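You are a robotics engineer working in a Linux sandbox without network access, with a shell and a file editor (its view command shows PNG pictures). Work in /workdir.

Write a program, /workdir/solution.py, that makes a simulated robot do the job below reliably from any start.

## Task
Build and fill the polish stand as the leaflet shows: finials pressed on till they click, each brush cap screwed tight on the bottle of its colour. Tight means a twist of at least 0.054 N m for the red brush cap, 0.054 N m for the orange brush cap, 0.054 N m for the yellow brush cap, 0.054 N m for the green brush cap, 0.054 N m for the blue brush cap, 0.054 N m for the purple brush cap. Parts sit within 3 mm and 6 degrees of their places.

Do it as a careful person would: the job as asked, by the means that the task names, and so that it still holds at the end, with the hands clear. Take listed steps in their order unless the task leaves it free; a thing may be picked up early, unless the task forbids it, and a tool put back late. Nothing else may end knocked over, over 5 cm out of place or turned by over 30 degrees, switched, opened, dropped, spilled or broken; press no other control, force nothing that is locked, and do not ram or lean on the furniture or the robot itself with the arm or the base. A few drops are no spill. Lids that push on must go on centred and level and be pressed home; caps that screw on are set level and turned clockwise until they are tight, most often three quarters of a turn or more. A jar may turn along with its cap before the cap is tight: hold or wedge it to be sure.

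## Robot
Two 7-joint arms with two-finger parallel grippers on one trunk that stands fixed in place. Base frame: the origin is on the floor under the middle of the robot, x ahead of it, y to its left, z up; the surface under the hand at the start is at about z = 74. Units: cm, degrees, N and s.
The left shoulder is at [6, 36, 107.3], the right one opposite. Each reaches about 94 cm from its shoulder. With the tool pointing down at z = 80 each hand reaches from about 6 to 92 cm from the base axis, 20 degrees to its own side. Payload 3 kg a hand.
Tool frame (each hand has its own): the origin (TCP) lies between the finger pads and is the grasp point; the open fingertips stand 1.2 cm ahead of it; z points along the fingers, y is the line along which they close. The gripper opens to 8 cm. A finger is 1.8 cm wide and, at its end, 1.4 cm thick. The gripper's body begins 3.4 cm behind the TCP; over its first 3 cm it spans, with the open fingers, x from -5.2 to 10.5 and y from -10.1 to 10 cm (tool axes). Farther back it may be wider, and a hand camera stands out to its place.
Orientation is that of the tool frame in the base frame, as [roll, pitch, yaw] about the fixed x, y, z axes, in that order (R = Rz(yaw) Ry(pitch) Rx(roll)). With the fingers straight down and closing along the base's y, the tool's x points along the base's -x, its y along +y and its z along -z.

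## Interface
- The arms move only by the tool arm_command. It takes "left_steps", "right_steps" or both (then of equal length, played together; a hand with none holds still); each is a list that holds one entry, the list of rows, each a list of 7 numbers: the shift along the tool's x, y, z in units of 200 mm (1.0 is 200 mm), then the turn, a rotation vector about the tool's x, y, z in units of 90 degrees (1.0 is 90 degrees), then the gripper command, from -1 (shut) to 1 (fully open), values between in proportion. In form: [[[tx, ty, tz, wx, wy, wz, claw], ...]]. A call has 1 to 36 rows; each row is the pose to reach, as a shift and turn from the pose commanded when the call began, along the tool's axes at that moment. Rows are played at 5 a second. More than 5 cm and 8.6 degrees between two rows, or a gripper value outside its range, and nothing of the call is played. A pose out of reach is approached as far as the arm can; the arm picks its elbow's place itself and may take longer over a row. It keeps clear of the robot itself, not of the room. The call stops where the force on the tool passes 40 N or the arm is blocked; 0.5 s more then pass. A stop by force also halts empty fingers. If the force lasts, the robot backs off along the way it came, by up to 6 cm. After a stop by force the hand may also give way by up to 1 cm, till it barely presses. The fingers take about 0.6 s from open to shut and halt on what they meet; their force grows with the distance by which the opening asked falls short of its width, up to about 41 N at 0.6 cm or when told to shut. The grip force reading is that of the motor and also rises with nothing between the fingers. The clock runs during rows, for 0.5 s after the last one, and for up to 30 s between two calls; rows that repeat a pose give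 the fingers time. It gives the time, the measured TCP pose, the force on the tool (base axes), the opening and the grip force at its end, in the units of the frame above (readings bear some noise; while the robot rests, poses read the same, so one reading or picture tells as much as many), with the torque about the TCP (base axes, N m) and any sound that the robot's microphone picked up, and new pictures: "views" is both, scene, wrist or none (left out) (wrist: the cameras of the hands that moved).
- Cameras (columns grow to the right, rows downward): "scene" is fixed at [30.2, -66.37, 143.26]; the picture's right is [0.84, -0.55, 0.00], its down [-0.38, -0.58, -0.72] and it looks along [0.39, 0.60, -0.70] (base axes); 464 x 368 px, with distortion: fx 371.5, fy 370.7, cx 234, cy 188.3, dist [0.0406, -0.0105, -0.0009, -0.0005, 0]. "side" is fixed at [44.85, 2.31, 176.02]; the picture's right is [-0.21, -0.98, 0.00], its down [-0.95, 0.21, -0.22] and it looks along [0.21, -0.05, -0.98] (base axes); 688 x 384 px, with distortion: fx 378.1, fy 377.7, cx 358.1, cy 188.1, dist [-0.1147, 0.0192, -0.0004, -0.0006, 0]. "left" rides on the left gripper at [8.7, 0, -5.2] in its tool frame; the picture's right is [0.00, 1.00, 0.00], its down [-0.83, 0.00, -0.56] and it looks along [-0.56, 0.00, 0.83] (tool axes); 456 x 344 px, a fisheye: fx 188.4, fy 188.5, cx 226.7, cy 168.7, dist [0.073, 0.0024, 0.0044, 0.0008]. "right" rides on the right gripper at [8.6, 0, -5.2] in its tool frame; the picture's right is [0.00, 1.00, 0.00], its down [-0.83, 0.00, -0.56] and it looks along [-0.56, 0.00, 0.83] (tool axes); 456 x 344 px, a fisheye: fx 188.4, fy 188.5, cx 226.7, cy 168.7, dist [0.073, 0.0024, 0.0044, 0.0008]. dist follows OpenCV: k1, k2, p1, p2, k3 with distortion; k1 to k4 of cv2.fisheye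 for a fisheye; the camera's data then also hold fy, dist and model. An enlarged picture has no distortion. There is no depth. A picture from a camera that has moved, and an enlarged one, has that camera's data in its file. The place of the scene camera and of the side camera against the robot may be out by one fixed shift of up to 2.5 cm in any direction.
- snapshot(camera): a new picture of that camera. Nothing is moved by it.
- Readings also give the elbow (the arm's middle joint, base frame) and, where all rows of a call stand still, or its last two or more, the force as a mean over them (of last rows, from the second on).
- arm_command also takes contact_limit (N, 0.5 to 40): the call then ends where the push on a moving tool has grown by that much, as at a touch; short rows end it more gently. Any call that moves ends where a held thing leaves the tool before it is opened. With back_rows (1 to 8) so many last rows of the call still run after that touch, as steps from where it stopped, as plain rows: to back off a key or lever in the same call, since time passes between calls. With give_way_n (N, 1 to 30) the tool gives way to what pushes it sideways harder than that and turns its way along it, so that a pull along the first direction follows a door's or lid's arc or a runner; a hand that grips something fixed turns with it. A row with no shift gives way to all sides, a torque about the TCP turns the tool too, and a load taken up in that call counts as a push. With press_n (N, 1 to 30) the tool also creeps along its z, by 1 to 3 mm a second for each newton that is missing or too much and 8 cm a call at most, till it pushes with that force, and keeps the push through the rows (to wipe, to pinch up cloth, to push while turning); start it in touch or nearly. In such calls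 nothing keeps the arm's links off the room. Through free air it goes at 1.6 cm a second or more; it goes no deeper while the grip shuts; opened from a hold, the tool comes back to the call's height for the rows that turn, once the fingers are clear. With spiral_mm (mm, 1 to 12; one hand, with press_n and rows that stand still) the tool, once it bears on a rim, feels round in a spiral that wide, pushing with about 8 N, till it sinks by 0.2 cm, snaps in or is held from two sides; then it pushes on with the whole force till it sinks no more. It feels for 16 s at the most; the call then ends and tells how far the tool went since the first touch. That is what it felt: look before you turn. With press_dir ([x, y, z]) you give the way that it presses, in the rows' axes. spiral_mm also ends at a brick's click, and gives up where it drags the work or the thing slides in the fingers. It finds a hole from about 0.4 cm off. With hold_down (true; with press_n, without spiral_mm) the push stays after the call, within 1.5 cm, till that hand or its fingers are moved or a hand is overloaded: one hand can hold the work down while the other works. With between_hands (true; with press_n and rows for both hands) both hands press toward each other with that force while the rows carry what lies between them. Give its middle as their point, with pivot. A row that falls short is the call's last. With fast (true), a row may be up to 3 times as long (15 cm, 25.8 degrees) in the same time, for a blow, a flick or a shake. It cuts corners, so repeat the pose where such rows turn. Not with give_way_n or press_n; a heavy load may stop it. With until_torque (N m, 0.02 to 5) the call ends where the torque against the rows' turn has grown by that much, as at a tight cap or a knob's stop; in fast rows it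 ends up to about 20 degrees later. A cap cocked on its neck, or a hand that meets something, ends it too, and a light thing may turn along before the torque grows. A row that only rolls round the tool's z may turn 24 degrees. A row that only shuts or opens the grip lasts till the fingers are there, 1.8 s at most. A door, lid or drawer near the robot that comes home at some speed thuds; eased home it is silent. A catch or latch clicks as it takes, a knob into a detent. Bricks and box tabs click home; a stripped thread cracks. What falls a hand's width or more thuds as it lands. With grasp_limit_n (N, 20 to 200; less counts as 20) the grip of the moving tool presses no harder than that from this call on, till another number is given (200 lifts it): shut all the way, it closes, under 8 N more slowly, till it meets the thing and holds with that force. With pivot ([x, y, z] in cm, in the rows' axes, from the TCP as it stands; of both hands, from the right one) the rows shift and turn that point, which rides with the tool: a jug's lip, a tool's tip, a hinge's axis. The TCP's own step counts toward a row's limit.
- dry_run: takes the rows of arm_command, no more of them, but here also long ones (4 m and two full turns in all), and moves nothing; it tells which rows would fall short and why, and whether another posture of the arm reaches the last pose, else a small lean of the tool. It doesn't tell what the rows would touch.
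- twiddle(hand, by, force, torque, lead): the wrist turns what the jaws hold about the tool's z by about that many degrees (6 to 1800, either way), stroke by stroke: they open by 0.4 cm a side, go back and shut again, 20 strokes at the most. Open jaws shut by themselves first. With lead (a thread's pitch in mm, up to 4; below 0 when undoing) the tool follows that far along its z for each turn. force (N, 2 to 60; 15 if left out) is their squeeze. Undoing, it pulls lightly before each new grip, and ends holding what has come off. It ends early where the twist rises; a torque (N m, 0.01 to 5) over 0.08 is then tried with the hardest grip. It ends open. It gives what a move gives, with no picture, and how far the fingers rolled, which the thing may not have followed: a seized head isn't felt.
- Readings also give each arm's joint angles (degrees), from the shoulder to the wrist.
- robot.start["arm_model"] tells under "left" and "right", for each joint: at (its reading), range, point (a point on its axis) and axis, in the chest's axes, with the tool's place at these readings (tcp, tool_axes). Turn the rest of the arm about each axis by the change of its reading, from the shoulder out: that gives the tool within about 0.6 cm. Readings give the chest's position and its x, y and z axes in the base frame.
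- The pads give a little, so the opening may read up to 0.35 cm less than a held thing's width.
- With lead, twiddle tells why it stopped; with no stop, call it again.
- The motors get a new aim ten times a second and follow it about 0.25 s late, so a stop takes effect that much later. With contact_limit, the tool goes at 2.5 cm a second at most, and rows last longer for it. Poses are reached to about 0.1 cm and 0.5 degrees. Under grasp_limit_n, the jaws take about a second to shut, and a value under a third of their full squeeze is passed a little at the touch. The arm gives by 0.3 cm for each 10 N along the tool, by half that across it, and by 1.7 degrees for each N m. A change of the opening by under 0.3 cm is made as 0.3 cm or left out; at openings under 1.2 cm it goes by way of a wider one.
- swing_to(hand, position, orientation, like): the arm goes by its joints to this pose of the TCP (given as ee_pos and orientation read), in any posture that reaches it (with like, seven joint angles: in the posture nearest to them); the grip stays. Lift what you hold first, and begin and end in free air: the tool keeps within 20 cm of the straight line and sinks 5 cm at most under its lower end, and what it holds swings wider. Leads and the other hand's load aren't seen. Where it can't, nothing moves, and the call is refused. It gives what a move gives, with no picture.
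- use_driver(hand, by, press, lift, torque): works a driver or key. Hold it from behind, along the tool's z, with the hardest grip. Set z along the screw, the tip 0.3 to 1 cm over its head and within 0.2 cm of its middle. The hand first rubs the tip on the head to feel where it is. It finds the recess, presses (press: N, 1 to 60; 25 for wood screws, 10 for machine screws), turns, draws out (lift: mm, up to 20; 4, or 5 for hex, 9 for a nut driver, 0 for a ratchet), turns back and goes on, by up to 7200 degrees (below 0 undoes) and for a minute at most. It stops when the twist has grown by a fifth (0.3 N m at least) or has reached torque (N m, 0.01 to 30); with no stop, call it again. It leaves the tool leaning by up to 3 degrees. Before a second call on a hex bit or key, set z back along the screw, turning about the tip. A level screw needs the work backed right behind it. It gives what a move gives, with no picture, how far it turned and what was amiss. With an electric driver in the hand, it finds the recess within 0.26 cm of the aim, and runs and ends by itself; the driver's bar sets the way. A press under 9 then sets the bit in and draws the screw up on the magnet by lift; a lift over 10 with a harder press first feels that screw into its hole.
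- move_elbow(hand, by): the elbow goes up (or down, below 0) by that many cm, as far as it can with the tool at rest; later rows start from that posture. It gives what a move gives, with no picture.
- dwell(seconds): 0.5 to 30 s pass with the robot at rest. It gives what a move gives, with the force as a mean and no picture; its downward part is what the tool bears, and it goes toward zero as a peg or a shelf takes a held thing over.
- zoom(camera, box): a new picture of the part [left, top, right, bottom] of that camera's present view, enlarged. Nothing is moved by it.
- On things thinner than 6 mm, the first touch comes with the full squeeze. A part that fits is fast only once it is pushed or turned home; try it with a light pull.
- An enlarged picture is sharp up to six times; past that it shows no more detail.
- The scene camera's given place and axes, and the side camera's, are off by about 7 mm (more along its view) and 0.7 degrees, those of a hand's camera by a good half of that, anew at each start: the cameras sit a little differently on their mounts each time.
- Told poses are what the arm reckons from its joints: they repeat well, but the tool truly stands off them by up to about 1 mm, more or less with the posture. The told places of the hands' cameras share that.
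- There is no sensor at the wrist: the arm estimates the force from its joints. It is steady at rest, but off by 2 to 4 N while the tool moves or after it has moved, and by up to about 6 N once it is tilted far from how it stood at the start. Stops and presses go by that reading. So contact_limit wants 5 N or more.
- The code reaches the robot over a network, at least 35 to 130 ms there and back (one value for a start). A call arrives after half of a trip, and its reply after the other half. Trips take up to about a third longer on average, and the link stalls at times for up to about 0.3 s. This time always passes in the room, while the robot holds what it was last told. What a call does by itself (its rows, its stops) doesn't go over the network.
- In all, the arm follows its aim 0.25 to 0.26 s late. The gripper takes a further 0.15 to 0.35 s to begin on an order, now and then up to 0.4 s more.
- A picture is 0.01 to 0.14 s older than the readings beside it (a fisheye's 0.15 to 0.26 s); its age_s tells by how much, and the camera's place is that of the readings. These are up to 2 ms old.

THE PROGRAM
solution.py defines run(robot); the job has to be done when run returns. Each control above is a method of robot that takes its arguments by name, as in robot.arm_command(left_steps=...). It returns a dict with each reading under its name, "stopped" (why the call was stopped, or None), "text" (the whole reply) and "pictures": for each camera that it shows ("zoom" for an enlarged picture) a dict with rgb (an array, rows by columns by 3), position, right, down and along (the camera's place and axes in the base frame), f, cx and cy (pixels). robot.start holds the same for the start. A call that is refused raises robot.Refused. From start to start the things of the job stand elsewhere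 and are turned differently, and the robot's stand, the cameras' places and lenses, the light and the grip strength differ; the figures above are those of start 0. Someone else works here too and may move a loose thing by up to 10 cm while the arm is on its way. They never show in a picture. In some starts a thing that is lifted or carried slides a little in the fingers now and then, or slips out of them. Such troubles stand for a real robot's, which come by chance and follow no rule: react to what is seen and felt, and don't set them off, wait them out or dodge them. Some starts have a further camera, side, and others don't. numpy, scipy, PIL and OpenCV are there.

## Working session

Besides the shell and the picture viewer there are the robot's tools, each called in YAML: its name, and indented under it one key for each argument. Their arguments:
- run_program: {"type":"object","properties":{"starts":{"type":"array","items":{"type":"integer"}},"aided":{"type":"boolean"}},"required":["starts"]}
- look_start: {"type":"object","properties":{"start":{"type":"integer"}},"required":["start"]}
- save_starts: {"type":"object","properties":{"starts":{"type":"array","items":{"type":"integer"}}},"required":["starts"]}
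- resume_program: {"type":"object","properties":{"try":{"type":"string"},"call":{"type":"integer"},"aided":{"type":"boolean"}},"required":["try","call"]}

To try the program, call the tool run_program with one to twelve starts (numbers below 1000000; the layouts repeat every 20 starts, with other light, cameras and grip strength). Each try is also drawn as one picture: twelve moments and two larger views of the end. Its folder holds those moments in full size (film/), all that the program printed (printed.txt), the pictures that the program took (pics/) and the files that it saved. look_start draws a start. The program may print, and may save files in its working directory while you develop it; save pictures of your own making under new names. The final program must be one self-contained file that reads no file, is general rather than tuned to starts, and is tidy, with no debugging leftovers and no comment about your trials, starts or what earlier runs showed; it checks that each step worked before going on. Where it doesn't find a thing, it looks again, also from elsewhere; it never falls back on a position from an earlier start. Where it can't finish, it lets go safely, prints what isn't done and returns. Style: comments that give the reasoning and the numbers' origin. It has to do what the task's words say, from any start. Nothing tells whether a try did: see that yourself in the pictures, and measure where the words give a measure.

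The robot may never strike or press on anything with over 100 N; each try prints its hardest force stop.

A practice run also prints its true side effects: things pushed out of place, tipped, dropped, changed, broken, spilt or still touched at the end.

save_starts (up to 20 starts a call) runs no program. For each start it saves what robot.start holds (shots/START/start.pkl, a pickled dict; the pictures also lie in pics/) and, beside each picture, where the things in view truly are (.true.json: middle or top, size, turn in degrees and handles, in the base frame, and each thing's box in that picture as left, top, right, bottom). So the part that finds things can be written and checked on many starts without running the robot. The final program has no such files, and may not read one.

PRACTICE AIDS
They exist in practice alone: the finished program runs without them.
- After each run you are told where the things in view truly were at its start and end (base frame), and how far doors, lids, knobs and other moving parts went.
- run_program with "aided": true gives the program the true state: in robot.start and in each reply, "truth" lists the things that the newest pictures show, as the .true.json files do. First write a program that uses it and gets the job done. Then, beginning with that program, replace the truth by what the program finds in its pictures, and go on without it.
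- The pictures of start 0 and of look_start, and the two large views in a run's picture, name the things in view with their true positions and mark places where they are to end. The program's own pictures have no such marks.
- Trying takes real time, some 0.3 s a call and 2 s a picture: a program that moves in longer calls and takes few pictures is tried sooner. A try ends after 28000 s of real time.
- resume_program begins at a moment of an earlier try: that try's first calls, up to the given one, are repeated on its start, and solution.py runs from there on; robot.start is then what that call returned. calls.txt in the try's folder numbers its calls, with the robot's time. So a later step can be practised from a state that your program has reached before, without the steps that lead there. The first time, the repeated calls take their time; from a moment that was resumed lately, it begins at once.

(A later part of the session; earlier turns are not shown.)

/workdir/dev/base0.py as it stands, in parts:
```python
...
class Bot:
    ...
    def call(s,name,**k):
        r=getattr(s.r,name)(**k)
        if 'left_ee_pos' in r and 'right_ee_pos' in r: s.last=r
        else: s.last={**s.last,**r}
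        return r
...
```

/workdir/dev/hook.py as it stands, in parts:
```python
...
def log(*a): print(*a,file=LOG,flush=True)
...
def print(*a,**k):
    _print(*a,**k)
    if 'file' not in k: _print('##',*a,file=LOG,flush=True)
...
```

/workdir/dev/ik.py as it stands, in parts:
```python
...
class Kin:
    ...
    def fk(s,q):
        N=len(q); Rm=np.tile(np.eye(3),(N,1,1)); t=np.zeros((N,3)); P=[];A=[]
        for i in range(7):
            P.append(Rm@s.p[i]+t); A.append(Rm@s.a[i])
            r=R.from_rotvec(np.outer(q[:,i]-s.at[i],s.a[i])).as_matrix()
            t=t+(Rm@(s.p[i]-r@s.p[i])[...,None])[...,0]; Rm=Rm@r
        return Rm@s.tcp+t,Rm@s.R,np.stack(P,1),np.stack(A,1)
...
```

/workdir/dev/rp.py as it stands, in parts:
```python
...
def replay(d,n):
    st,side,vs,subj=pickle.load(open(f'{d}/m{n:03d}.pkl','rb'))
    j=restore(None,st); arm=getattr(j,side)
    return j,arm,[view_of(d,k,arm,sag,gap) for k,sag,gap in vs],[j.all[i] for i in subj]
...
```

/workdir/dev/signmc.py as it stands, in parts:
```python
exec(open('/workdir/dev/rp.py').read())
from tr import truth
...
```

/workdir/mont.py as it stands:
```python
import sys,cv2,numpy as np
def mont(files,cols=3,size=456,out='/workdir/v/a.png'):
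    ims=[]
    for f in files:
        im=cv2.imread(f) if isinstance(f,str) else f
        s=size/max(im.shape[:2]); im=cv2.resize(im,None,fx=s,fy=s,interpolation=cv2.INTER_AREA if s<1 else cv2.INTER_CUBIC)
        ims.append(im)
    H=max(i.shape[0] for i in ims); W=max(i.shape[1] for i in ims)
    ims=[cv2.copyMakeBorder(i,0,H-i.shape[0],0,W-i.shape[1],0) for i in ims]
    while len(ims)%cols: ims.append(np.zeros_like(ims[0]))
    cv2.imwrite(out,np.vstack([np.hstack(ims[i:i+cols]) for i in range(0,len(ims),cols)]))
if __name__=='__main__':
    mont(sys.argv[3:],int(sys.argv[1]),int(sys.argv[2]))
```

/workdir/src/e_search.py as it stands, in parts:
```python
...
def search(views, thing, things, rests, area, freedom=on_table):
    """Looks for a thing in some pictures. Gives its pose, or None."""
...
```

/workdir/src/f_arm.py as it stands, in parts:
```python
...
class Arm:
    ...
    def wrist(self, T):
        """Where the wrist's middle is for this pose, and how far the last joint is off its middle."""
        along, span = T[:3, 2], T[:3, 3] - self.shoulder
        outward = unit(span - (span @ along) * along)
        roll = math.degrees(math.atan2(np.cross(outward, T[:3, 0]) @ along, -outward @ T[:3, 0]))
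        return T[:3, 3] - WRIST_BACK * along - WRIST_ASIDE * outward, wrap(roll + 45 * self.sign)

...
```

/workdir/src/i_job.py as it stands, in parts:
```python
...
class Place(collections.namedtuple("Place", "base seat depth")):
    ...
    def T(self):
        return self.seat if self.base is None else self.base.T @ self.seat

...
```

View /workdir/runs/030_start90/film.png

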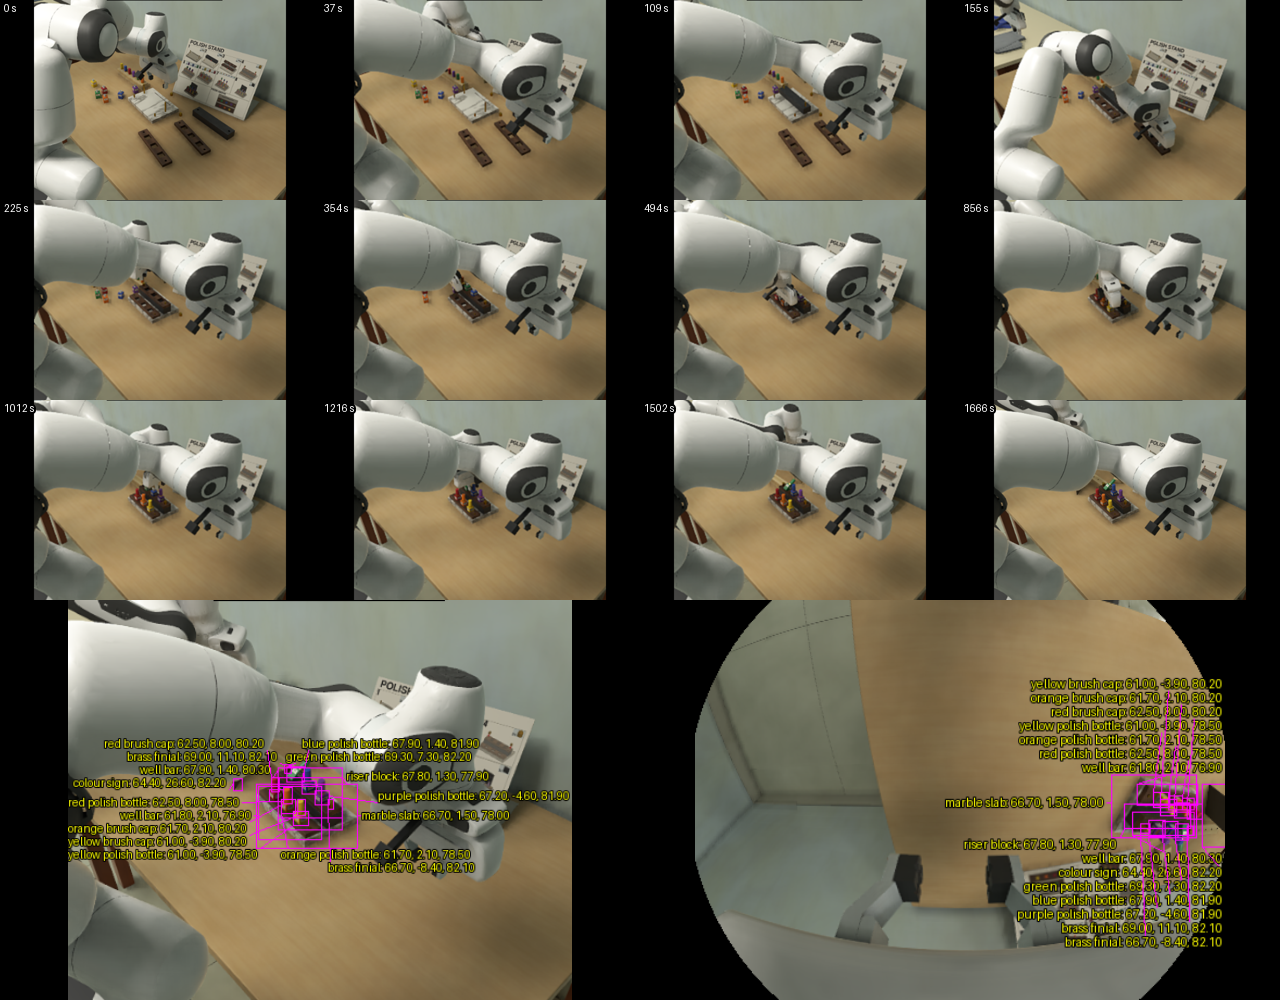

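```bash
cd /workdir && D=runs/030_start90; sed -n '/STEP sign/,$p' $D/log.txt | grep -v "dry_run every" | cut -c1-330 | sed -n '4,8p'; sed -n '/STEP sign/,$p' $D/log.txt | grep -E "^  >|##|measure" | cut -c1-130 | tail -n +21 | head -60; ls $D/film; cat > /tmp/a.py <<'E'
exec(open('/workdir/dev/rp.py').read()); exec(open('/workdir/dev/ik.py').read())
import re
D='runs/030_start90'
n=int(re.search(r'measure \[(\d+)\]',open(D+'/log.txt').read().split('STEP sign')[1]).group(1))
j,arm,vs,subj=replay(D,n); q=arm.reading['left_joint angles']; print(q,arm.reading['left_ee_pos'])
p,Rm,P,A=Kin('left').fk(np.radians([q])); print(P[0],A[0],arm.wrist(arm.told),j.caps['green'].T[:3,3])
E
python3 /tmp/a.py; python3 mont.py 2 560 shots/10/pics/000_scene.png shots/8/pics/000_scene.png shots/13/pics/000_scene.png shots/0/pics/000_side.png
```

```text
550 1239 l  20  [77.74, 13.11, 94.57] [-179.2, 53.6, 177.9] F [0.0, 0.2, 0.3] g 5.5 0.1 
551 1242 l  11  [81.76, 17.66, 95.95] [-179.6, 75.0, -140.7] F [-1.2, -1.6, 2.5] g 5.5 0.0 
  > confirm sign 0.92 [-0.09  0.1  -0.   -0.    0.    0.8 ]
   measure [153] sag [-0.03 -0.01 -0.07] sign 0.99/67 [ 0.06 -0.08 -0.39]
553 1246 l  9 {'contact_limit': 10} [88.94, 14.04, 94.06] [-178.4, 75.2, -139.4] F [-1.9, -2.3, 2.0] g 5.5 0.1 the left forearm leant on something, up to 32 N | heard: pop, pop | hardest press of base, trunk or arm so far: 31 N
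  > found sign [  91.71   19.59   74.4    -0.      0.   -117.31]
  > draw left [   6.29    0.     15.5  -142.8    -0.    109.58] -24 [  1.04  -3.67   0.     0.    -0.   -25.85]
  > confirm sign 0.91 [-0.07  0.01 -0.   -0.    0.    0.65]
   measure [162] sag [-0.04 -0.02 -0.11] sign 0.98/67 [ 0.03 -0.03 -0.15]
593 1338 l  11 {'contact_limit': 10} [88.99, 13.27, 93.11] [-175.2, 75.2, -136.9] F [-0.3, -1.1, 1.2] g 5.5 0.1 the left forearm l
## Setback at the sign: the left hand was stopped: stopped in row 6 (left hand): the arm was blocked (forearm on something outside
  > group holder 0.73 [  91.14   19.17   74.     -0.      0.   -122.44]
  > found sign [  91.72   19.57   74.4    -0.      0.   -117.27]
  > draw left [   6.29    0.     15.5  -142.8    -0.    109.58] -32 [  1.03  -3.68   0.     0.    -0.   -25.89]
  > confirm sign 0.90 [-0.06 -0.09  0.   -0.    0.    0.37]
   measure [165] sag [-0.   -0.07 -0.03] sign 0.97/68 [-0.05  0.08  0.39]
611 1375 l  2  [89.15, 13.95, 90.67] [-177.2, 75.3, -145.8] F [-0.3, -0.5, 2.4] g 0.94 0.8 the left forearm leant on something, up
  > plan sign left [   5.95    0.     15.8    -0.   -172.5    -0.  ] 6.01
  > confirm sign 0.66 [-1.14  0.14 -0.    0.   -0.   -0.27]
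   measure [166] sag [-0.19  0.11 -0.02] sign 0.86/83 [ 0.01  0.1  -0.26]
   measure [167] sag [0.03 0.13 0.01] sign 0.88/40 [ 0.12  0.06 -0.22]
  > grip [-0.09 -0.03 -0.27  0.03  0.19  0.28]
  > in hand 0.62 [ 0.11  0.03  0.09 -0.23  0.2  -0.27]
  > slid? 0.64 [ 0.05 -0.    0.15  0.79 -1.61  0.27]
## Setback at the sign: the sign has shifted in the fingers.
  > in hand 0.84 [ 0.34  0.02  0.01 -0.02  0.1  -0.2 ]
  > slid? 0.84 [ 0.34  0.02  0.01 -0.02  0.1  -0.2 ]
   measure [172, 170] sag [-0.09  0.13 -0.04] holder 0.80/124 [-0.28  0.38  5.28]
   measure [172, 170] sag [-0.11  0.13 -0.04] holder 0.78/124 [-0.01  0.    0.02]
  > peck 0 [-0.03  0.    1.01 -0.03 -0.34 -0.22] stopped in row 9 (left hand): the force 
  > peck -0.07 [-0.14  0.    0.99 -0.18  0.06  0.19] stopped in row 8 (left hand): the force 
  > peck 0.07 [-0.11  0.07  0.99  0.3  -0.04  0.23] stopped in row 9 (left hand): the force 
  > peck -0.14 [-0.17 -0.1   1.01 -0.22  0.16 -0.29] stopped in row 8 (left hand): the force 
  > peck 0.14 [-0.14  0.07  0.99  0.1   0.16  0.25] stopped in row 8 (left hand): the force 
  > peck -0.21 [-0.18 -0.01  1.    0.16  0.06 -0.24] stopped in row 8 (left hand): the force 
  > peck 0.21 [-0.02  0.13  1.02  0.12 -0.24  0.15] stopped in row 8 (left hand): the force 
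  > in hand 0.78 [ 0.02 -0.01  0.    0.1  -0.03  0.05]
  > slid? 0.78 [ 0.02 -0.01  0.    0.1  -0.03  0.05]
   measure [175, 173] sag [-0.01  0.1   0.  ] holder 0.80/124 [ 0.02  0.03 -0.01]
   measure [175, 173] sag [-0.02  0.1   0.  ] holder 0.79/124 [0.   0.   0.01]
  > peck 0 [-0.1  -0.03  0.89 -0.03 -0.11 -0.05] stopped in row 10 (left hand): the force
  > peck -0.07 [-0.18 -0.08  0.92 -0.13  0.29 -0.04] stopped in row 9 (left hand): the force 
  > peck 0.07 [-0.16 -0.04  0.89 -0.13  0.09 -0.04] stopped in row 9 (left hand): the force 
  > peck -0.14 [-0.12  0.01  0.9  -0.03 -0.11 -0.05] stopped in row 9 (left hand): the force 
  > peck 0.14 [-0.   -0.02  0.9  -0.03 -0.11 -0.05] stopped in row 10 (left hand): the force
  > peck -0.21 [-0.11  0.02  0.92 -0.03 -0.11 -0.05] stopped in row 8 (left hand): the force 
  > peck 0.21 [-0.26  0.03  0.91  0.25  0.39  0.01] stopped in row 9 (left hand): the force 
  > in hand 0.78 [ 0.04  0.01 -0.    0.03 -0.11 -0.05]
  > slid? 0.79 [ 0.19  0.    0.07  0.25 -0.11 -0.  ]
   measure [178, 176] sag [-0.02  0.11 -0.04] holder 0.78/124 [-0.03 -0.02  0.01]
   measure [178, 176] sag [-0.03  0.11 -0.04] holder 0.77/124 [0.   0.   0.01]
  > peck 0 [ 0.02 -0.    0.88 -0.12 -0.36  0.12] stopped in row 10 (left hand): the force
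  > peck -0.07 [-0.16 -0.08  0.87 -0.22  0.04  0.13] stopped in row 9 (left hand): the force 
  > peck 0.07 [-0.13  0.11  0.88  0.27  0.04  0.16] stopped in row 9 (left hand): the force 
  > peck -0.14 [-0.05  0.1   0.88  0.23 -0.16 -0.32] stopped in row 9 (left hand): the force 
  > peck 0.14 [-0.2   0.01  0.88  0.07  0.24  0.19] stopped in row 9 (left hand): the force 
  > peck -0.21 [-0.09 -0.06  0.87 -0.4   0.14  0.05] stopped in row 9 (left hand): the force 
  > peck 0.21 [-0.15  0.1   0.85  0.13  0.04 -0.31] stopped in row 9 (left hand): the force 
  > in hand 0.83 [-0.14  0.   -0.08 -0.24 -0.17 -0.01]
  > slid? 0.83 [-0.14  0.   -0.08 -0.24 -0.17 -0.01]
   measure [181, 179] sag [-0.06  0.13 -0.04] holder 0.78/126 [ 0.04 -0.   -0.05]
   measure [181, 179] sag [-0.07  0.13 -0.04] holder 0.77/124 [0.01 0.   0.03]
  > peck 0 [ 0.08  0.02  0.99 -0.01 -0.52  0.25] stopped in row 9 (left hand): the force 
  > peck -0.07 [-0.22 -0.06  0.98 -0.14  0.28 -0.32] stopped in row 8 (left hand): the force 
  > peck 0.07 [-0.11  0.14  0.98  0.27 -0.02  0.31] stopped in row 9 (left hand): the force 
00_0s.png
01_37s.png
02_109s.png
03_155s.png
04_225s.png
05_354s.png
06_494s.png
07_856s.png
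08_1012s.png
09_1216s.png
10_1502s.png
11_1666s.png
[76.1, 98.7, -85.5, 91.9, 36.6, 24.5, 66.1] [81.76, 17.66, 95.95]
[[  6.01  35.99 107.31]
 [  6.01  35.99 107.31]
 [ 13.52   5.67 102.53]
 [ 21.47   7.74 101.89]
 [ 60.43  10.74  97.85]
 [ 60.43  10.74  97.85]
 [ 74.24  11.53  98.53]] [[ 0.    0.   -1.  ]
 [ 0.97  0.24  0.  ]
 [-0.24  0.96  0.15]
 [ 0.11 -0.13  0.99]
 [-0.96 -0.28  0.07]
 [-0.07  0.46  0.88]
 [-0.75 -0.61  0.26]] (array([ 60.63,  11.93, 101.12]), 133.87241372268636) [68.69  7.35 83.23]
```

View /workdir/v/a.png

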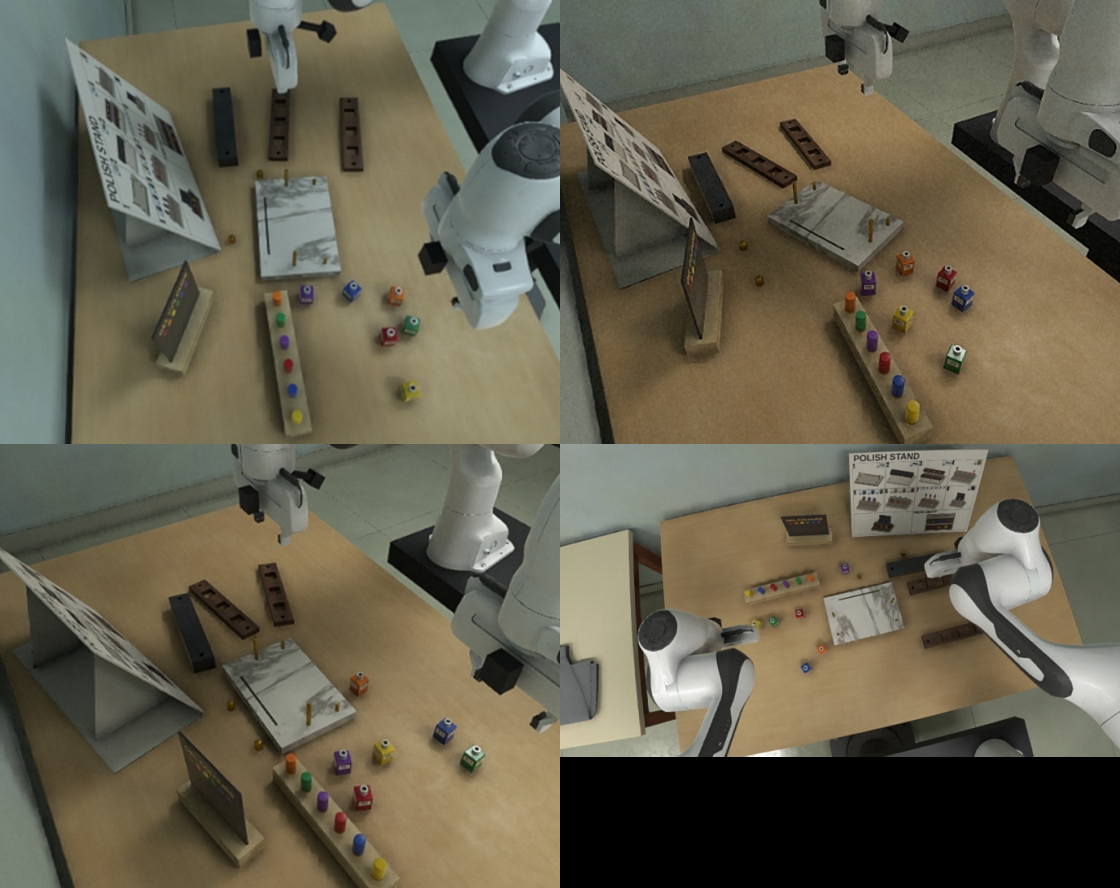

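```bash
cd /workdir; wc -l src/*.py; cat src/a_geometry.py src/f_arm.py
```

```text
   68 src/a_geometry.py
  154 src/b_shapes.py
  104 src/c_parts.py
  159 src/d_vision.py
  172 src/e_search.py
  251 src/f_arm.py
   79 src/g_plan.py
  228 src/h_scene.py
  315 src/i_job.py
  179 src/j_steps.py
 1709 total
import collections
import functools
import heapq
import itertools
import math

import cv2
import numpy as np
from numpy.linalg import inv
from scipy.spatial.transform import Rotation

# ----------------------------------------------------------------------------------------------
# Poses are 4 x 4 matrices; lengths are in cm and angles in degrees throughout.
# ----------------------------------------------------------------------------------------------

TABLE = 74.0  # height of the table top, from the task sheet
X, Y, Z = np.eye(3)


def pose(position=(0, 0, 0), rotation=np.eye(3)):
    T = np.eye(4)
    T[:3, :3], T[:3, 3] = rotation, position
    return T


def shift(x=0.0, y=0.0, z=0.0):
    return pose((x, y, z))


def turn(vector):
    """A turn given as a rotation vector."""
    return pose(rotation=Rotation.from_rotvec(vector, degrees=True).as_matrix())


def turn_of(T):
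    """The rotation vector of a pose."""
    return Rotation.from_matrix(T[:3, :3]).as_rotvec(degrees=True)


def apply(T, points):
    return points @ T[:3, :3].T + T[:3, 3]


def screw(step):
    """A small shift (three numbers) and turn (three more) as a pose."""
    return pose(step[:3]) @ turn(step[3:])


def unit(v):
    return v / (np.linalg.norm(v, axis=-1, keepdims=True) + 1e-12)


def norm(v):
    return float(np.linalg.norm(v))


def wrap(angle):
    return (angle + 180) % 360 - 180


def spread(low, high, step):
    """Evenly spaced values from low to high, about one step apart."""
    return np.linspace(low, high, max(2, round((high - low) / step) + 1))


def grid(*axes):
    return np.stack(np.meshgrid(*axes, indexing="ij"), -1).reshape(-1, len(axes))


# ----------------------------------------------------------------------------------------------
# Moving an arm.
# ----------------------------------------------------------------------------------------------

DOWN = pose(rotation=np.diag([-1.0, 1.0, -1.0]))  # fingers down, camera toward the robot

WIDE = (112, 14, 342, 250)  # the part of a hand's picture that its body leaves free
CAMERA_AT = (8.65, 0, -5.15)  # a hand's camera in the tool frame, from the task sheet

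# From the arm's model: the wrist's middle lies 20.7 behind the TCP and 8.8 toward the shoulder,
# and can get 71.9 from the shoulder. The last joint turns 164 either way from its middle.
WRIST_BACK, WRIST_ASIDE, STRETCH, ROLL = 20.7, 8.8, 71.2, 152.0


class Setback(Exception):
    """A step did not go as planned; it is worth looking again and trying anew."""


class Missing(Setback):
    """A thing is not where it was thought to be."""

    def __init__(self, thing, how="is not where it was"):
        super().__init__(f"the {thing.name} {how}")
        self.thing = thing


def tool_down(yaw=0.0, tilt=0.0):
    """A tool orientation; a tilt above 0 points the fingers away from the camera's side."""
    return turn(yaw * Z) @ turn(-tilt * Y) @ DOWN


def yaw_of(T):
    return math.degrees(math.atan2(T[1, 0], T[0, 0]))


def lean_of(axis):
    """The least turn, as a rotation vector, that takes z to this direction."""
    return unit(np.cross(Z, axis)) * math.degrees(math.acos(np.clip(axis[2], -1, 1)))


class Obstacles:
    """What a hand has to keep clear of: these things and the table."""

    def __init__(self, things):
        self.cloud = np.vstack([np.zeros((0, 3))] + [apply(t.T, t.shape.cloud()) for t in things])
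        self.faces = np.vstack([np.zeros((0, 5, 3))] + [[FACES @ t.T[:3, :3].T] * len(t.shape.halves) for t in things])
        self.halves = np.vstack([np.zeros((0, 5))] + [t.shape.halves for t in things])
        centres = np.vstack([np.zeros((0, 3))] + [apply(t.T, t.shape.centres) for t in things])
        self.middles = (self.faces * centres[:, None]).sum(2)

    def room(self, shape, T):
        """The gap, up to 3 cm, between a shape at pose T and the nearest obstacle."""
        corners = shape.corners().reshape(-1, 3)
        cloud = apply(inv(T), self.cloud)
        cloud = cloud[((cloud > corners.min(0) - 3) & (cloud < corners.max(0) + 3)).all(1)]
        corners = apply(T, corners)
        to_solids = (abs(self.faces @ corners.T - self.middles[..., None]) - self.halves[..., None]).max(1)
        return min(shape.distances(cloud).min(initial=3), to_solids.min(initial=3), corners[:, 2].min() - TABLE)


class Arm:
    """One arm with its gripper and camera. Poses that it takes and gives are true ones: sag, the
    arm's own error as last seen in a picture, is put on and taken off here."""

    def __init__(self, robot, side):
        self.robot, self.side, self.sign = robot, side, 1 if side == "left" else -1
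        self.shoulder = robot.start["chest position"] + np.array([6.0, 36.0 * self.sign, 0.0])
        self.reading, self.sag = robot.start, np.eye(4)
        self.aim = self.told  # rows count from the pose last commanded, not from the one reached
        self.claw = 1.0
        self.lens = robot.start["pictures"][side]
        self.mount = pose(CAMERA_AT, (inv(self.told) @ camera_pose(self.lens))[:3, :3])
        self.error = np.eye(4)
        self.table = None  # the table's colour in this camera
        self.held = self.grip = None  # the thing in the fingers, and its pose in the tool frame
        self.clicks = 0

    @property
    def told(self):
        angles = self.reading[self.side + "_orientation"]
        return pose(self.reading[self.side + "_ee_pos"], Rotation.from_euler("xyz", angles, degrees=True).as_matrix())

    @property
    def tool(self):
        return self.sag @ self.told

    @property
    def gap(self):
        return self.reading[self.side + "_finger_gap"]

    @property
    def force(self):
        return np.array(self.reading[self.side + "_contact_force"])

    def wrist(self, T):
        """Where the wrist's middle is for this pose, and how far the last joint is off its middle."""
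        along, span = T[:3, 2], T[:3, 3] - self.shoulder
        outward = unit(span - (span @ along) * along)
        roll = math.degrees(math.atan2(np.cross(outward, T[:3, 0]) @ along, -outward @ T[:3, 0]))
        return T[:3, 3] - WRIST_BACK * along - WRIST_ASIDE * outward, wrap(roll + 45 * self.sign)

    def strain(self, T):
        """0 for an easy pose, more toward the ends of the arm's range, infinite beyond them."""
        wrist, roll = self.wrist(T)
        stretch = norm(wrist - self.shoulder)
        if stretch > STRETCH or abs(roll) > ROLL:
            return math.inf
        return max(0, stretch - 67) ** 2 / 8 + (roll / 130) ** 4

    def within_reach(self, T):
        """The pose, drawn toward the shoulder as far as the arm's length asks."""
        span = self.wrist(T)[0] - self.shoulder
        return pose(-unit(span * [1, 1, 0]) * 1.05 * max(0, norm(span) - STRETCH)) @ T

    def room(self, T, obstacles, gap, load=None):
        """The gap between the obstacles and the hand, the wrist (a ball of 8 cm) and the load."""
        wrist = self.wrist(T)[0]
        room = min(obstacles.room(hand_shape(round(gap, 1)), T), wrist[2] - TABLE - 8,
                   np.linalg.norm(obstacles.cloud - wrist, axis=1).min(initial=99) - 8)
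        return min(room, obstacles.room(load.shape, T @ self.grip)) if load else room

    def path(self, start, end, step=4.0):
        """Poses from start to end. Turning about the vertical and leaning are blended apart, so
        that a load stays upright and the last joint does not go round by its stop."""
        ends = []
        for T in (start, end):
            lean = lean_of(-T[:3, 2])
            yaw = yaw_of(turn(-lean) @ T @ DOWN)
            span = T[:3, 3] - self.shoulder
            middle = math.degrees(math.atan2(span[1], span[0])) - 45 * self.sign
            ends.append(np.r_[T[:3, 3], middle + wrap(yaw - middle), apply(turn(-yaw * Z), lean)])
        change = ends[1] - ends[0]
        count = max(1, math.ceil(max(norm(change[:3]) / step, (abs(change[3]) + norm(change[4:])) / 8)))
        return [pose(p[:3]) @ turn(p[3] * Z) @ turn(p[4:]) @ DOWN
                for p in ends[0] + np.outer(np.arange(1, count + 1) / count, change)]

    def call(self, control, **arguments):
        try:
            self.reading = getattr(self.robot, control)(**arguments)
        except self.robot.Refused as refusal:
            self.aim = self.told
            raise Setback(f"a call was refused: {refusal}") from refusal
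        self.clicks += "snap" in self.reading["text"]
        if self.held:
            self.held.T = self.tool @ self.grip
            if self.gap < 0.2:  # the thinnest part, the sign, reads 0.36
                thing, self.held, self.aim = self.held, None, self.told
                raise Missing(thing, "has slipped out of the fingers")
        return self.reading["stopped"]

    def rows(self, poses):
        """The poses as the robot wants them: steps from the present aim in its own units."""
        rows, last = [], np.zeros(3)
        for step in inv(self.sag @ self.aim) @ np.array(poses):
            vector = turn_of(step)  # past half a circle it has to go on counting, not jump back
            last = min(vector, vector - 360 * unit(vector), key=lambda v: norm(v - last))
            rows.append([*map(float, step[:3, 3] / 20), *map(float, last / 90), self.claw])
        return {self.side + "_steps": [rows]}

    def can_reach(self, poses):
        """Asks the robot whether it could go through these poses. Where the tool comes into line
        with the forearm, the joints' stops depend on the way there, which strain knows nothing of."""
        way = []
        for start, end in zip([self.sag @ self.aim] + poses, poses):
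            way += [self.within_reach(P) for P in self.path(start, end, 8)[3:-1:4]] + [end]
        try:
            return "fall short" not in self.robot.dry_run(**self.rows(way))["text"]
        except self.robot.Refused:
            return False

    def follow(self, poses, **options):
        """Plays the poses as rows. Gives the reason if the robot stopped on the way."""
        for first in range(0, len(poses), 20):  # 20 rows turn by less than half a circle
            part = poses[first:first + 20]
            rows, self.aim = self.rows(part), inv(self.sag) @ part[-1]
            stopped = self.call("arm_command", **rows, **options)
            if not stopped and "out of reach" in self.reading["text"]:
                stopped = "out of reach"
            if stopped:
                self.aim = self.told
                return stopped
        return None

    def line(self, T, step=3.0, rest=1, **options):
        """Goes straight to a pose; the rows of rest let the arm, which lags, catch up."""
        return self.follow(self.path(self.sag @ self.aim, T, step) + [T] * rest, **options)

    def go(self, T, step=3.0, **options):
        """As line, where nothing should be met."""
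        stopped = self.line(T, step, **options)
        if stopped:
            raise Setback(f"the {self.side} hand was stopped: {stopped}")

    def travel(self, T, things):
        """Goes to a pose over whatever stands between, no higher than it takes to clear that."""
        obstacles = Obstacles([thing for thing in things if thing is not self.held])
        start = self.sag @ self.aim
        wanted = min(1.5, *(self.room(end, obstacles, self.gap, self.held) - 0.05 for end in (start, T)))
        routes = [[start, T]] + [
            [start, *(self.within_reach(shift(z=max(start[2, 3], T[2, 3]) + rise - end[2, 3]) @ end)
                      for end in (start, T)), T] for rise in (0, 2, 4, 7, 10, 14, 18, 23, 28)]
        for route in routes:
            # Only the way up and the way down may pass as near to things as the two ends lie.
            short = len(route) == 2 and norm(start[:3, 3] - T[:3, 3]) < 3
            margins = [wanted, 1.5, wanted] if len(route) > 2 else [wanted if short else 1.5]
            legs = list(zip(route, route[1:]))
            if all(self.room(self.within_reach(P), obstacles, self.gap, self.held) >= margin
                   for leg, margin in zip(legs, margins) for P in self.path(*leg, 1.5)):
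                break
        else:
            raise Setback(f"no free way for the {self.side} hand")
        legs = [leg for leg in legs if not np.allclose(*leg, atol=0.01)]
        for leg in legs:
            poses = [self.within_reach(P) for P in self.path(*leg)]
            stopped = self.follow(poses + poses[-1:] * (3 if leg is legs[-1] else 0))
            if stopped:
                raise Setback(f"the {self.side} hand was stopped: {stopped}")

    def set_gap(self, gap, **options):
        """Opens or shuts the fingers; such a row lasts till they are there."""
        self.claw = float(np.clip(gap / 4 - 1, -1, 1))
        return self.follow([self.sag @ self.aim] * 2, **options)

    def twiddle(self, **how):
        """Turns what lies between the fingers. Gives the reason if it stopped early."""
        stopped = self.call("twiddle", hand=self.side, **how)
        self.aim, self.claw = self.told, self.gap / 4 - 1
        return stopped

    def picture(self, box):
        picture = self.robot.zoom(camera=self.side, box=[float(b) for b in box])["pictures"]["zoom"]
        return View(picture, self, self.gap)

    def look(self, points, margin=12):
        """An enlarged picture that holds these points, as far as the fisheye sees them."""
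        x, y, z = apply(inv(self.tool @ self.mount @ self.error), np.reshape(points, (-1, 3))).T
        angle = np.minimum(np.arctan2(np.hypot(x, y), z), 1.3)
        radius = angle * (1 + self.lens["dist"][0] * angle ** 2) * self.lens["f"]
        pixels = unit(np.c_[x, y]) * radius[:, None] + (self.lens["cx"], self.lens["cy"])
        size = np.array([self.lens["rgb"].shape[1], WIDE[3] + 25])
        low, high = np.clip(pixels.min(0) - margin, 0, size), np.clip(pixels.max(0) + margin, 0, size)
        half = np.clip((high - low).max() / 2, 40, size / 2)  # under 40, enlarging adds no detail
        middle = np.clip((low + high) / 2, half, size - half)
        return self.picture([*(middle - half), *(middle + half)])

    def facing(self, point, distance, yaw, tilt):
        """The tool pose from which the camera looks at a point from this far off."""
        T = tool_down(yaw, tilt)
        return pose(point - apply(T @ self.mount, distance * Z)) @ T
```

```bash
cd /workdir; cat src/g_plan.py src/c_parts.py
```

```text
# ----------------------------------------------------------------------------------------------
# Choosing grasps.
# ----------------------------------------------------------------------------------------------

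Grasp = collections.namedtuple("Grasp", "pose width cost")  # the tool's pose in the thing's frame
Move = collections.namedtuple("Move", "arm grasp cost index tools")  # tools: the poses at both ends
OPEN_BY = 1.2  # the fingers come down this much wider than the thing
LET_GO_BY = 0.7


def grasps(kind):
    """The ways to hold a kind of thing, apart from those that its symmetry repeats.

    Each puts a point of the pads, 0.4 ahead of the TCP, at a point of the thing, with the hand
    tilted about the line along which the fingers close. Tilts lengthen the reach, and the steep
    ones take up what lies on its side.
    """
    def ways(point, yaw, width, tilts, best_tilt=0, cost=0.0):
        return [Grasp(pose(point) @ tool_down(yaw, tilt) @ shift(z=-0.4), width,
                      cost + (abs(tilt - best_tilt) / 40) ** 2) for tilt in tilts]

    steep = (-55, -45, -30, -15, 0, 15, 25, 35, 45, 55)
    if kind == "riser":
        # Leaning back lets the camera see the riser's end, which tells if it slides along.
        return [g for x in (-1, -2.5, 1) for g in ways((x, 0, 2.2), 0, 4.6, (-20, -10, 0, 15), -20, abs(x + 1) / 4)]
    if kind == "bar":
        # With the fingers in two wells, nothing sticks out at the sides, where there is no room.
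        web = WELL_PITCH - 2 * WELL_HALF
        return ([g for x in (-3, 3) for g in ways((x, 0, 1.1), 90, web, (0, 10), 0)]
                + ways((-1, 0, 1.3), 0, 4.6, (-20, 0), -20, 2))
    if kind == "sign":
        # By an upper corner; the flatter the hand lies along the sign, the farther it reaches.
        # With the camera on top, it sees the slot.
        return [g for x, yaw in ((5.9, 0), (-5.9, 180))
                for g in ways((x, 0, 15.4), yaw, 0.4, spread(-75, 0, 7.5), -30)]
    if kind == "finial":
        return [g for z in (1.1, 1.3, 1.45) for g in ways((0, 0, z), 0, 1.6, steep, 0, 2 * (z - 1.1))]
    if kind == "bottle":
        return [g for z in (2.8, 3.2) for g in ways((0, 0, z), 0, 2.6, steep, 0, z - 2.8)]
    return ways((0, 0, 2.3), 0, 1.75, steep)


def hand_cost(arm, T, gap, obstacles):
    """How awkward it is to have the hand here and to come and go by the way straight up."""
    cost = arm.strain(T) + arm.strain(shift(z=6) @ T)
    if cost < math.inf:
        room = min(arm.room(shift(z=z) @ T, obstacles, gap) for z in (0, 3))
        cost += math.inf if room < 0.15 else 0.25 / min(room, 1.5)
    return cost


def best_spin(arm, thing, T, grasp, gap, obstacles):
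    """Of the turns that leave a thing at pose T looking the same, the one that suits the hand
    best, and its cost."""
    spins = [turn(angle * Z) for angle in thing.shape.turns]
    costs = [hand_cost(arm, T @ spin @ grasp, gap, obstacles) for spin in spins]
    return spins[int(np.argmin(costs))], min(costs)


def moves(arms, thing, start, end, things):
    """The ways for the arms to take a thing from one pose to another, the easiest first. A grasp
    that has been tried on it before gives way to a fresh one."""
    obstacles = Obstacles([other for other in things if other is not thing])
    ends = ((start, OPEN_BY), (end, LET_GO_BY))
    queue = [(grasp.cost + 0.5 * thing.tried[arm, index], index, arm.side, arm, grasp, [])
             for arm in arms for index, grasp in enumerate(grasps(thing.kind))]
    heapq.heapify(queue)
    while queue:  # costs only grow, so the two ends need be weighed only for the front runner
        cost, index, side, arm, grasp, spins = heapq.heappop(queue)
        if len(spins) == len(ends):
            tools = [T @ spin @ grasp.pose for (T, _), spin in zip(ends, spins)]
            yield Move(arm, grasp._replace(pose=spins[0] @ grasp.pose), cost, index, tools)
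        else:
            T, opening = ends[len(spins)]
            spin, extra = best_spin(arm, thing, T, grasp.pose, grasp.width + opening, obstacles)
            if extra < math.inf:
                heapq.heappush(queue, (cost + extra, index, side, arm, grasp, spins + [spin]))


# The parts' sizes were measured in enlarged pictures from the hand cameras, the depths of holes by
# touch. In the slab's frame x points to the right and y to the back, as the leaflet draws it.
SLAB_HEIGHT, RISER_HEIGHT, BAR_HEIGHT = 2.2, 3.4, 1.4
POST_X, POST_Y, POST_TOP = 9.8, 1.2, 8.0  # the tall posts
PIN_Y, PIN_TOP = -5.0, 3.9  # the short pins in front of them
SLOT_Y, SLOT_DEPTH = 6.2, 1.6
WELL_PITCH, WELL_HALF = 6.0, 1.37
FINIAL_HEIGHT, NECK_TOP, CAP_HEIGHT, STEM = 1.82, 4.7, 3.57, 2.8
RACK_HEIGHT, RACK_PITCH = 3.4, 4.2
SIGN_HALF, SIGN_HEIGHT, HOLDER_HEIGHT, HOLDER_FLOOR = 7.0, 16.5, 2.95, 0.4
ROUND = tuple(range(0, 360, 15))


def slab_shape():
    shape = Shape((0,), 1.5).box(11.8, 8.0, 0, SLAB_HEIGHT)
    shape.frame(0, SLOT_Y, SLAB_HEIGHT, SIGN_HALF + 0.06, 0.25, Z, -1, 0.0, (1, 0))
    for x, (y, top) in itertools.product((-POST_X, POST_X), ((POST_Y, POST_TOP), (PIN_Y, PIN_TOP))):
        shape.lathe(x, y, [(0.4, SLAB_HEIGHT), (0.4, top - 0.32), (0.29, top - 0.02)], painted=False)
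    return shape


def beam_shape(height, wells):
    """The riser or a well bar: a block with a hole for a post near each end."""
    shape = Shape((0, 180), 1.0).box(11.19, 2.29, 0, height, 0.09)
    for x in (-POST_X, POST_X):
        shape.ring(x, 0, height, 0.46, Z, -1, 0.05, (0.5, 0.3))
    for well in wells:
        shape.frame(well, 0, height, WELL_HALF, WELL_HALF, Z, -1, 0.05)
        shape.bare(lambda x, y, z: (abs(x - well) < WELL_HALF + 0.2) & (abs(y) < WELL_HALF + 0.2))
    return shape


def bottle_shape():
    """A square body on a narrower foot, with a label on each side and an open neck."""
    half, shoulder = 1.31, 3.62
    shape = Shape((0, 90, 180, 270), 0.5).box(half, half, 0, shoulder, 0.27, foot=0)
    shape.frame(0, 0, 0.14, 1.29, 1.29, -Z, 1, 0.03, (0.5, 0.3))
    for out in (X, Y, -X, -Y):
        left, right = (half * out + side * np.cross(Z, out) for side in (-0.9, 0.9))
        label = [left + 1.92 * Z, right + 1.92 * Z, right + 3.03 * Z, left + 3.03 * Z]
        for k in range(4):
            shape.line(label[k - 1], label[k], out, out, 0.0, (0, 1))
    shape.bare(lambda x, y, z: (abs(z - 2.5) < 0.75) | (np.hypot(x, y) < 0.8))
    shape.lathe(0, 0, [(0.615, shoulder), (0.615, NECK_TOP)], painted=False)
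    shape.ring(0, 0, NECK_TOP, 0.378, Z, -1, 0.0, (1, 0.7))
    return shape


def cap_shape(with_stem):
    """A brush cap; its frame lies at the rim, so the stem reaches below 0."""
    shape = Shape(ROUND, 0.5).lathe(0, 0, [(0.9, 0), (0.85, CAP_HEIGHT)], 0.11)
    shape.ring(0, 0, 0.42, 0.9, None, weights=(0, 0.4))
    if with_stem:
        stem = [(0.08, -STEM), (0.2, -2.3), (0.19, -1.6), (0.16, -1.5), (0.16, 0)]
        shape.lathe(0, 0, stem, painted=False, foot=0.5)
        shape.ring(0, 0, -1.55, 0.16, None, weights=(0, 0.5))  # where the black brush begins
    return shape


SHAPES = dict(
    slab=slab_shape(),
    riser=beam_shape(RISER_HEIGHT, ()),
    bar=beam_shape(BAR_HEIGHT, (-WELL_PITCH, 0, WELL_PITCH)),
    finial=Shape(ROUND, 0.4).lathe(0, 0, [(0.8, 0), (0.8, 1.34), (0.5, FINIAL_HEIGHT)]),
    bottle=bottle_shape(),
    cap=cap_shape(True),
    knob=cap_shape(False),  # what shows of a cap in the rack
    rack=Shape((0, 180)).box(12.7, 2.2, 0, RACK_HEIGHT, 0.03),
    sign=Shape().box(SIGN_HALF, 0.2, 0, SIGN_HEIGHT, 0.03, foot=1),
    board=Shape((0, 180)).box(SIGN_HALF, 0.2, 0, SIGN_HEIGHT + HOLDER_FLOOR - HOLDER_HEIGHT, 0.03, foot=1),
    holder=Shape((0, 180)).box(8.0, 2.5, 0, HOLDER_HEIGHT, 0.03),  # board is what shows of the sign in it
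    leaflet=Shape((0,), 2.0).box(21.0, 0.05, 0, 29.7, 0.0, foot=1))


@functools.cache
def hand_shape(gap):
    """The hand in the tool frame: sizes from the task sheet, the fingers' taper from pictures."""
    shape = Shape()
    blocks = [(-2.4, 2.4, -10.1, 10.1, -6.0, -3.4), (-2.9, 2.9, -10.1, 10.1, -11.0, -6.0),  # body
              (-5.2, -2.0, -1.4, 1.4, -8.3, -4.6),  # cable block
              (7.3, 10.8, -1.3, 1.3, -8.4, -5.0), (2.0, 8.0, -1.3, 1.3, -10.3, -7.0)]  # camera, stalk
    for side in (-1, 1):
        for half, inner, outer, back, front in ((0.9, 0, 1.45, -0.75, 1.2), (1.1, 0.2, 2.0, -1.6, -0.75),
                                                (1.15, 0.3, 2.6, -3.4, -1.6)):
            blocks.append((-half, half, *sorted(side * (gap / 2 + y) for y in (inner, outer)), back, front))
    for block in np.reshape(blocks, (-1, 3, 2)):
        shape.solid(block.mean(1), (block[:, 1] - block[:, 0]) / 2)
    return shape.solid((0, 0, -19.0), (5.0, 5.0, 8.0), True)  # wrist


class Thing:
    """Something on the table. Its pose T is None while its place is not known."""

    def __init__(self, kind, colour, name=None, T=None):
        self.kind, self.colour, self.name, self.T = kind, colour, name or kind, T
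        self.shape = SHAPES[kind]
        self.base = None  # the thing that it sits on or in
        self.home = None  # where it stood before it was shifted on purpose
        self.tried = collections.Counter()  # how often each grasp has been used on it

    def corners(self, T=None):
        return apply(self.T if T is None else T, self.shape.corners().reshape(-1, 3))
```

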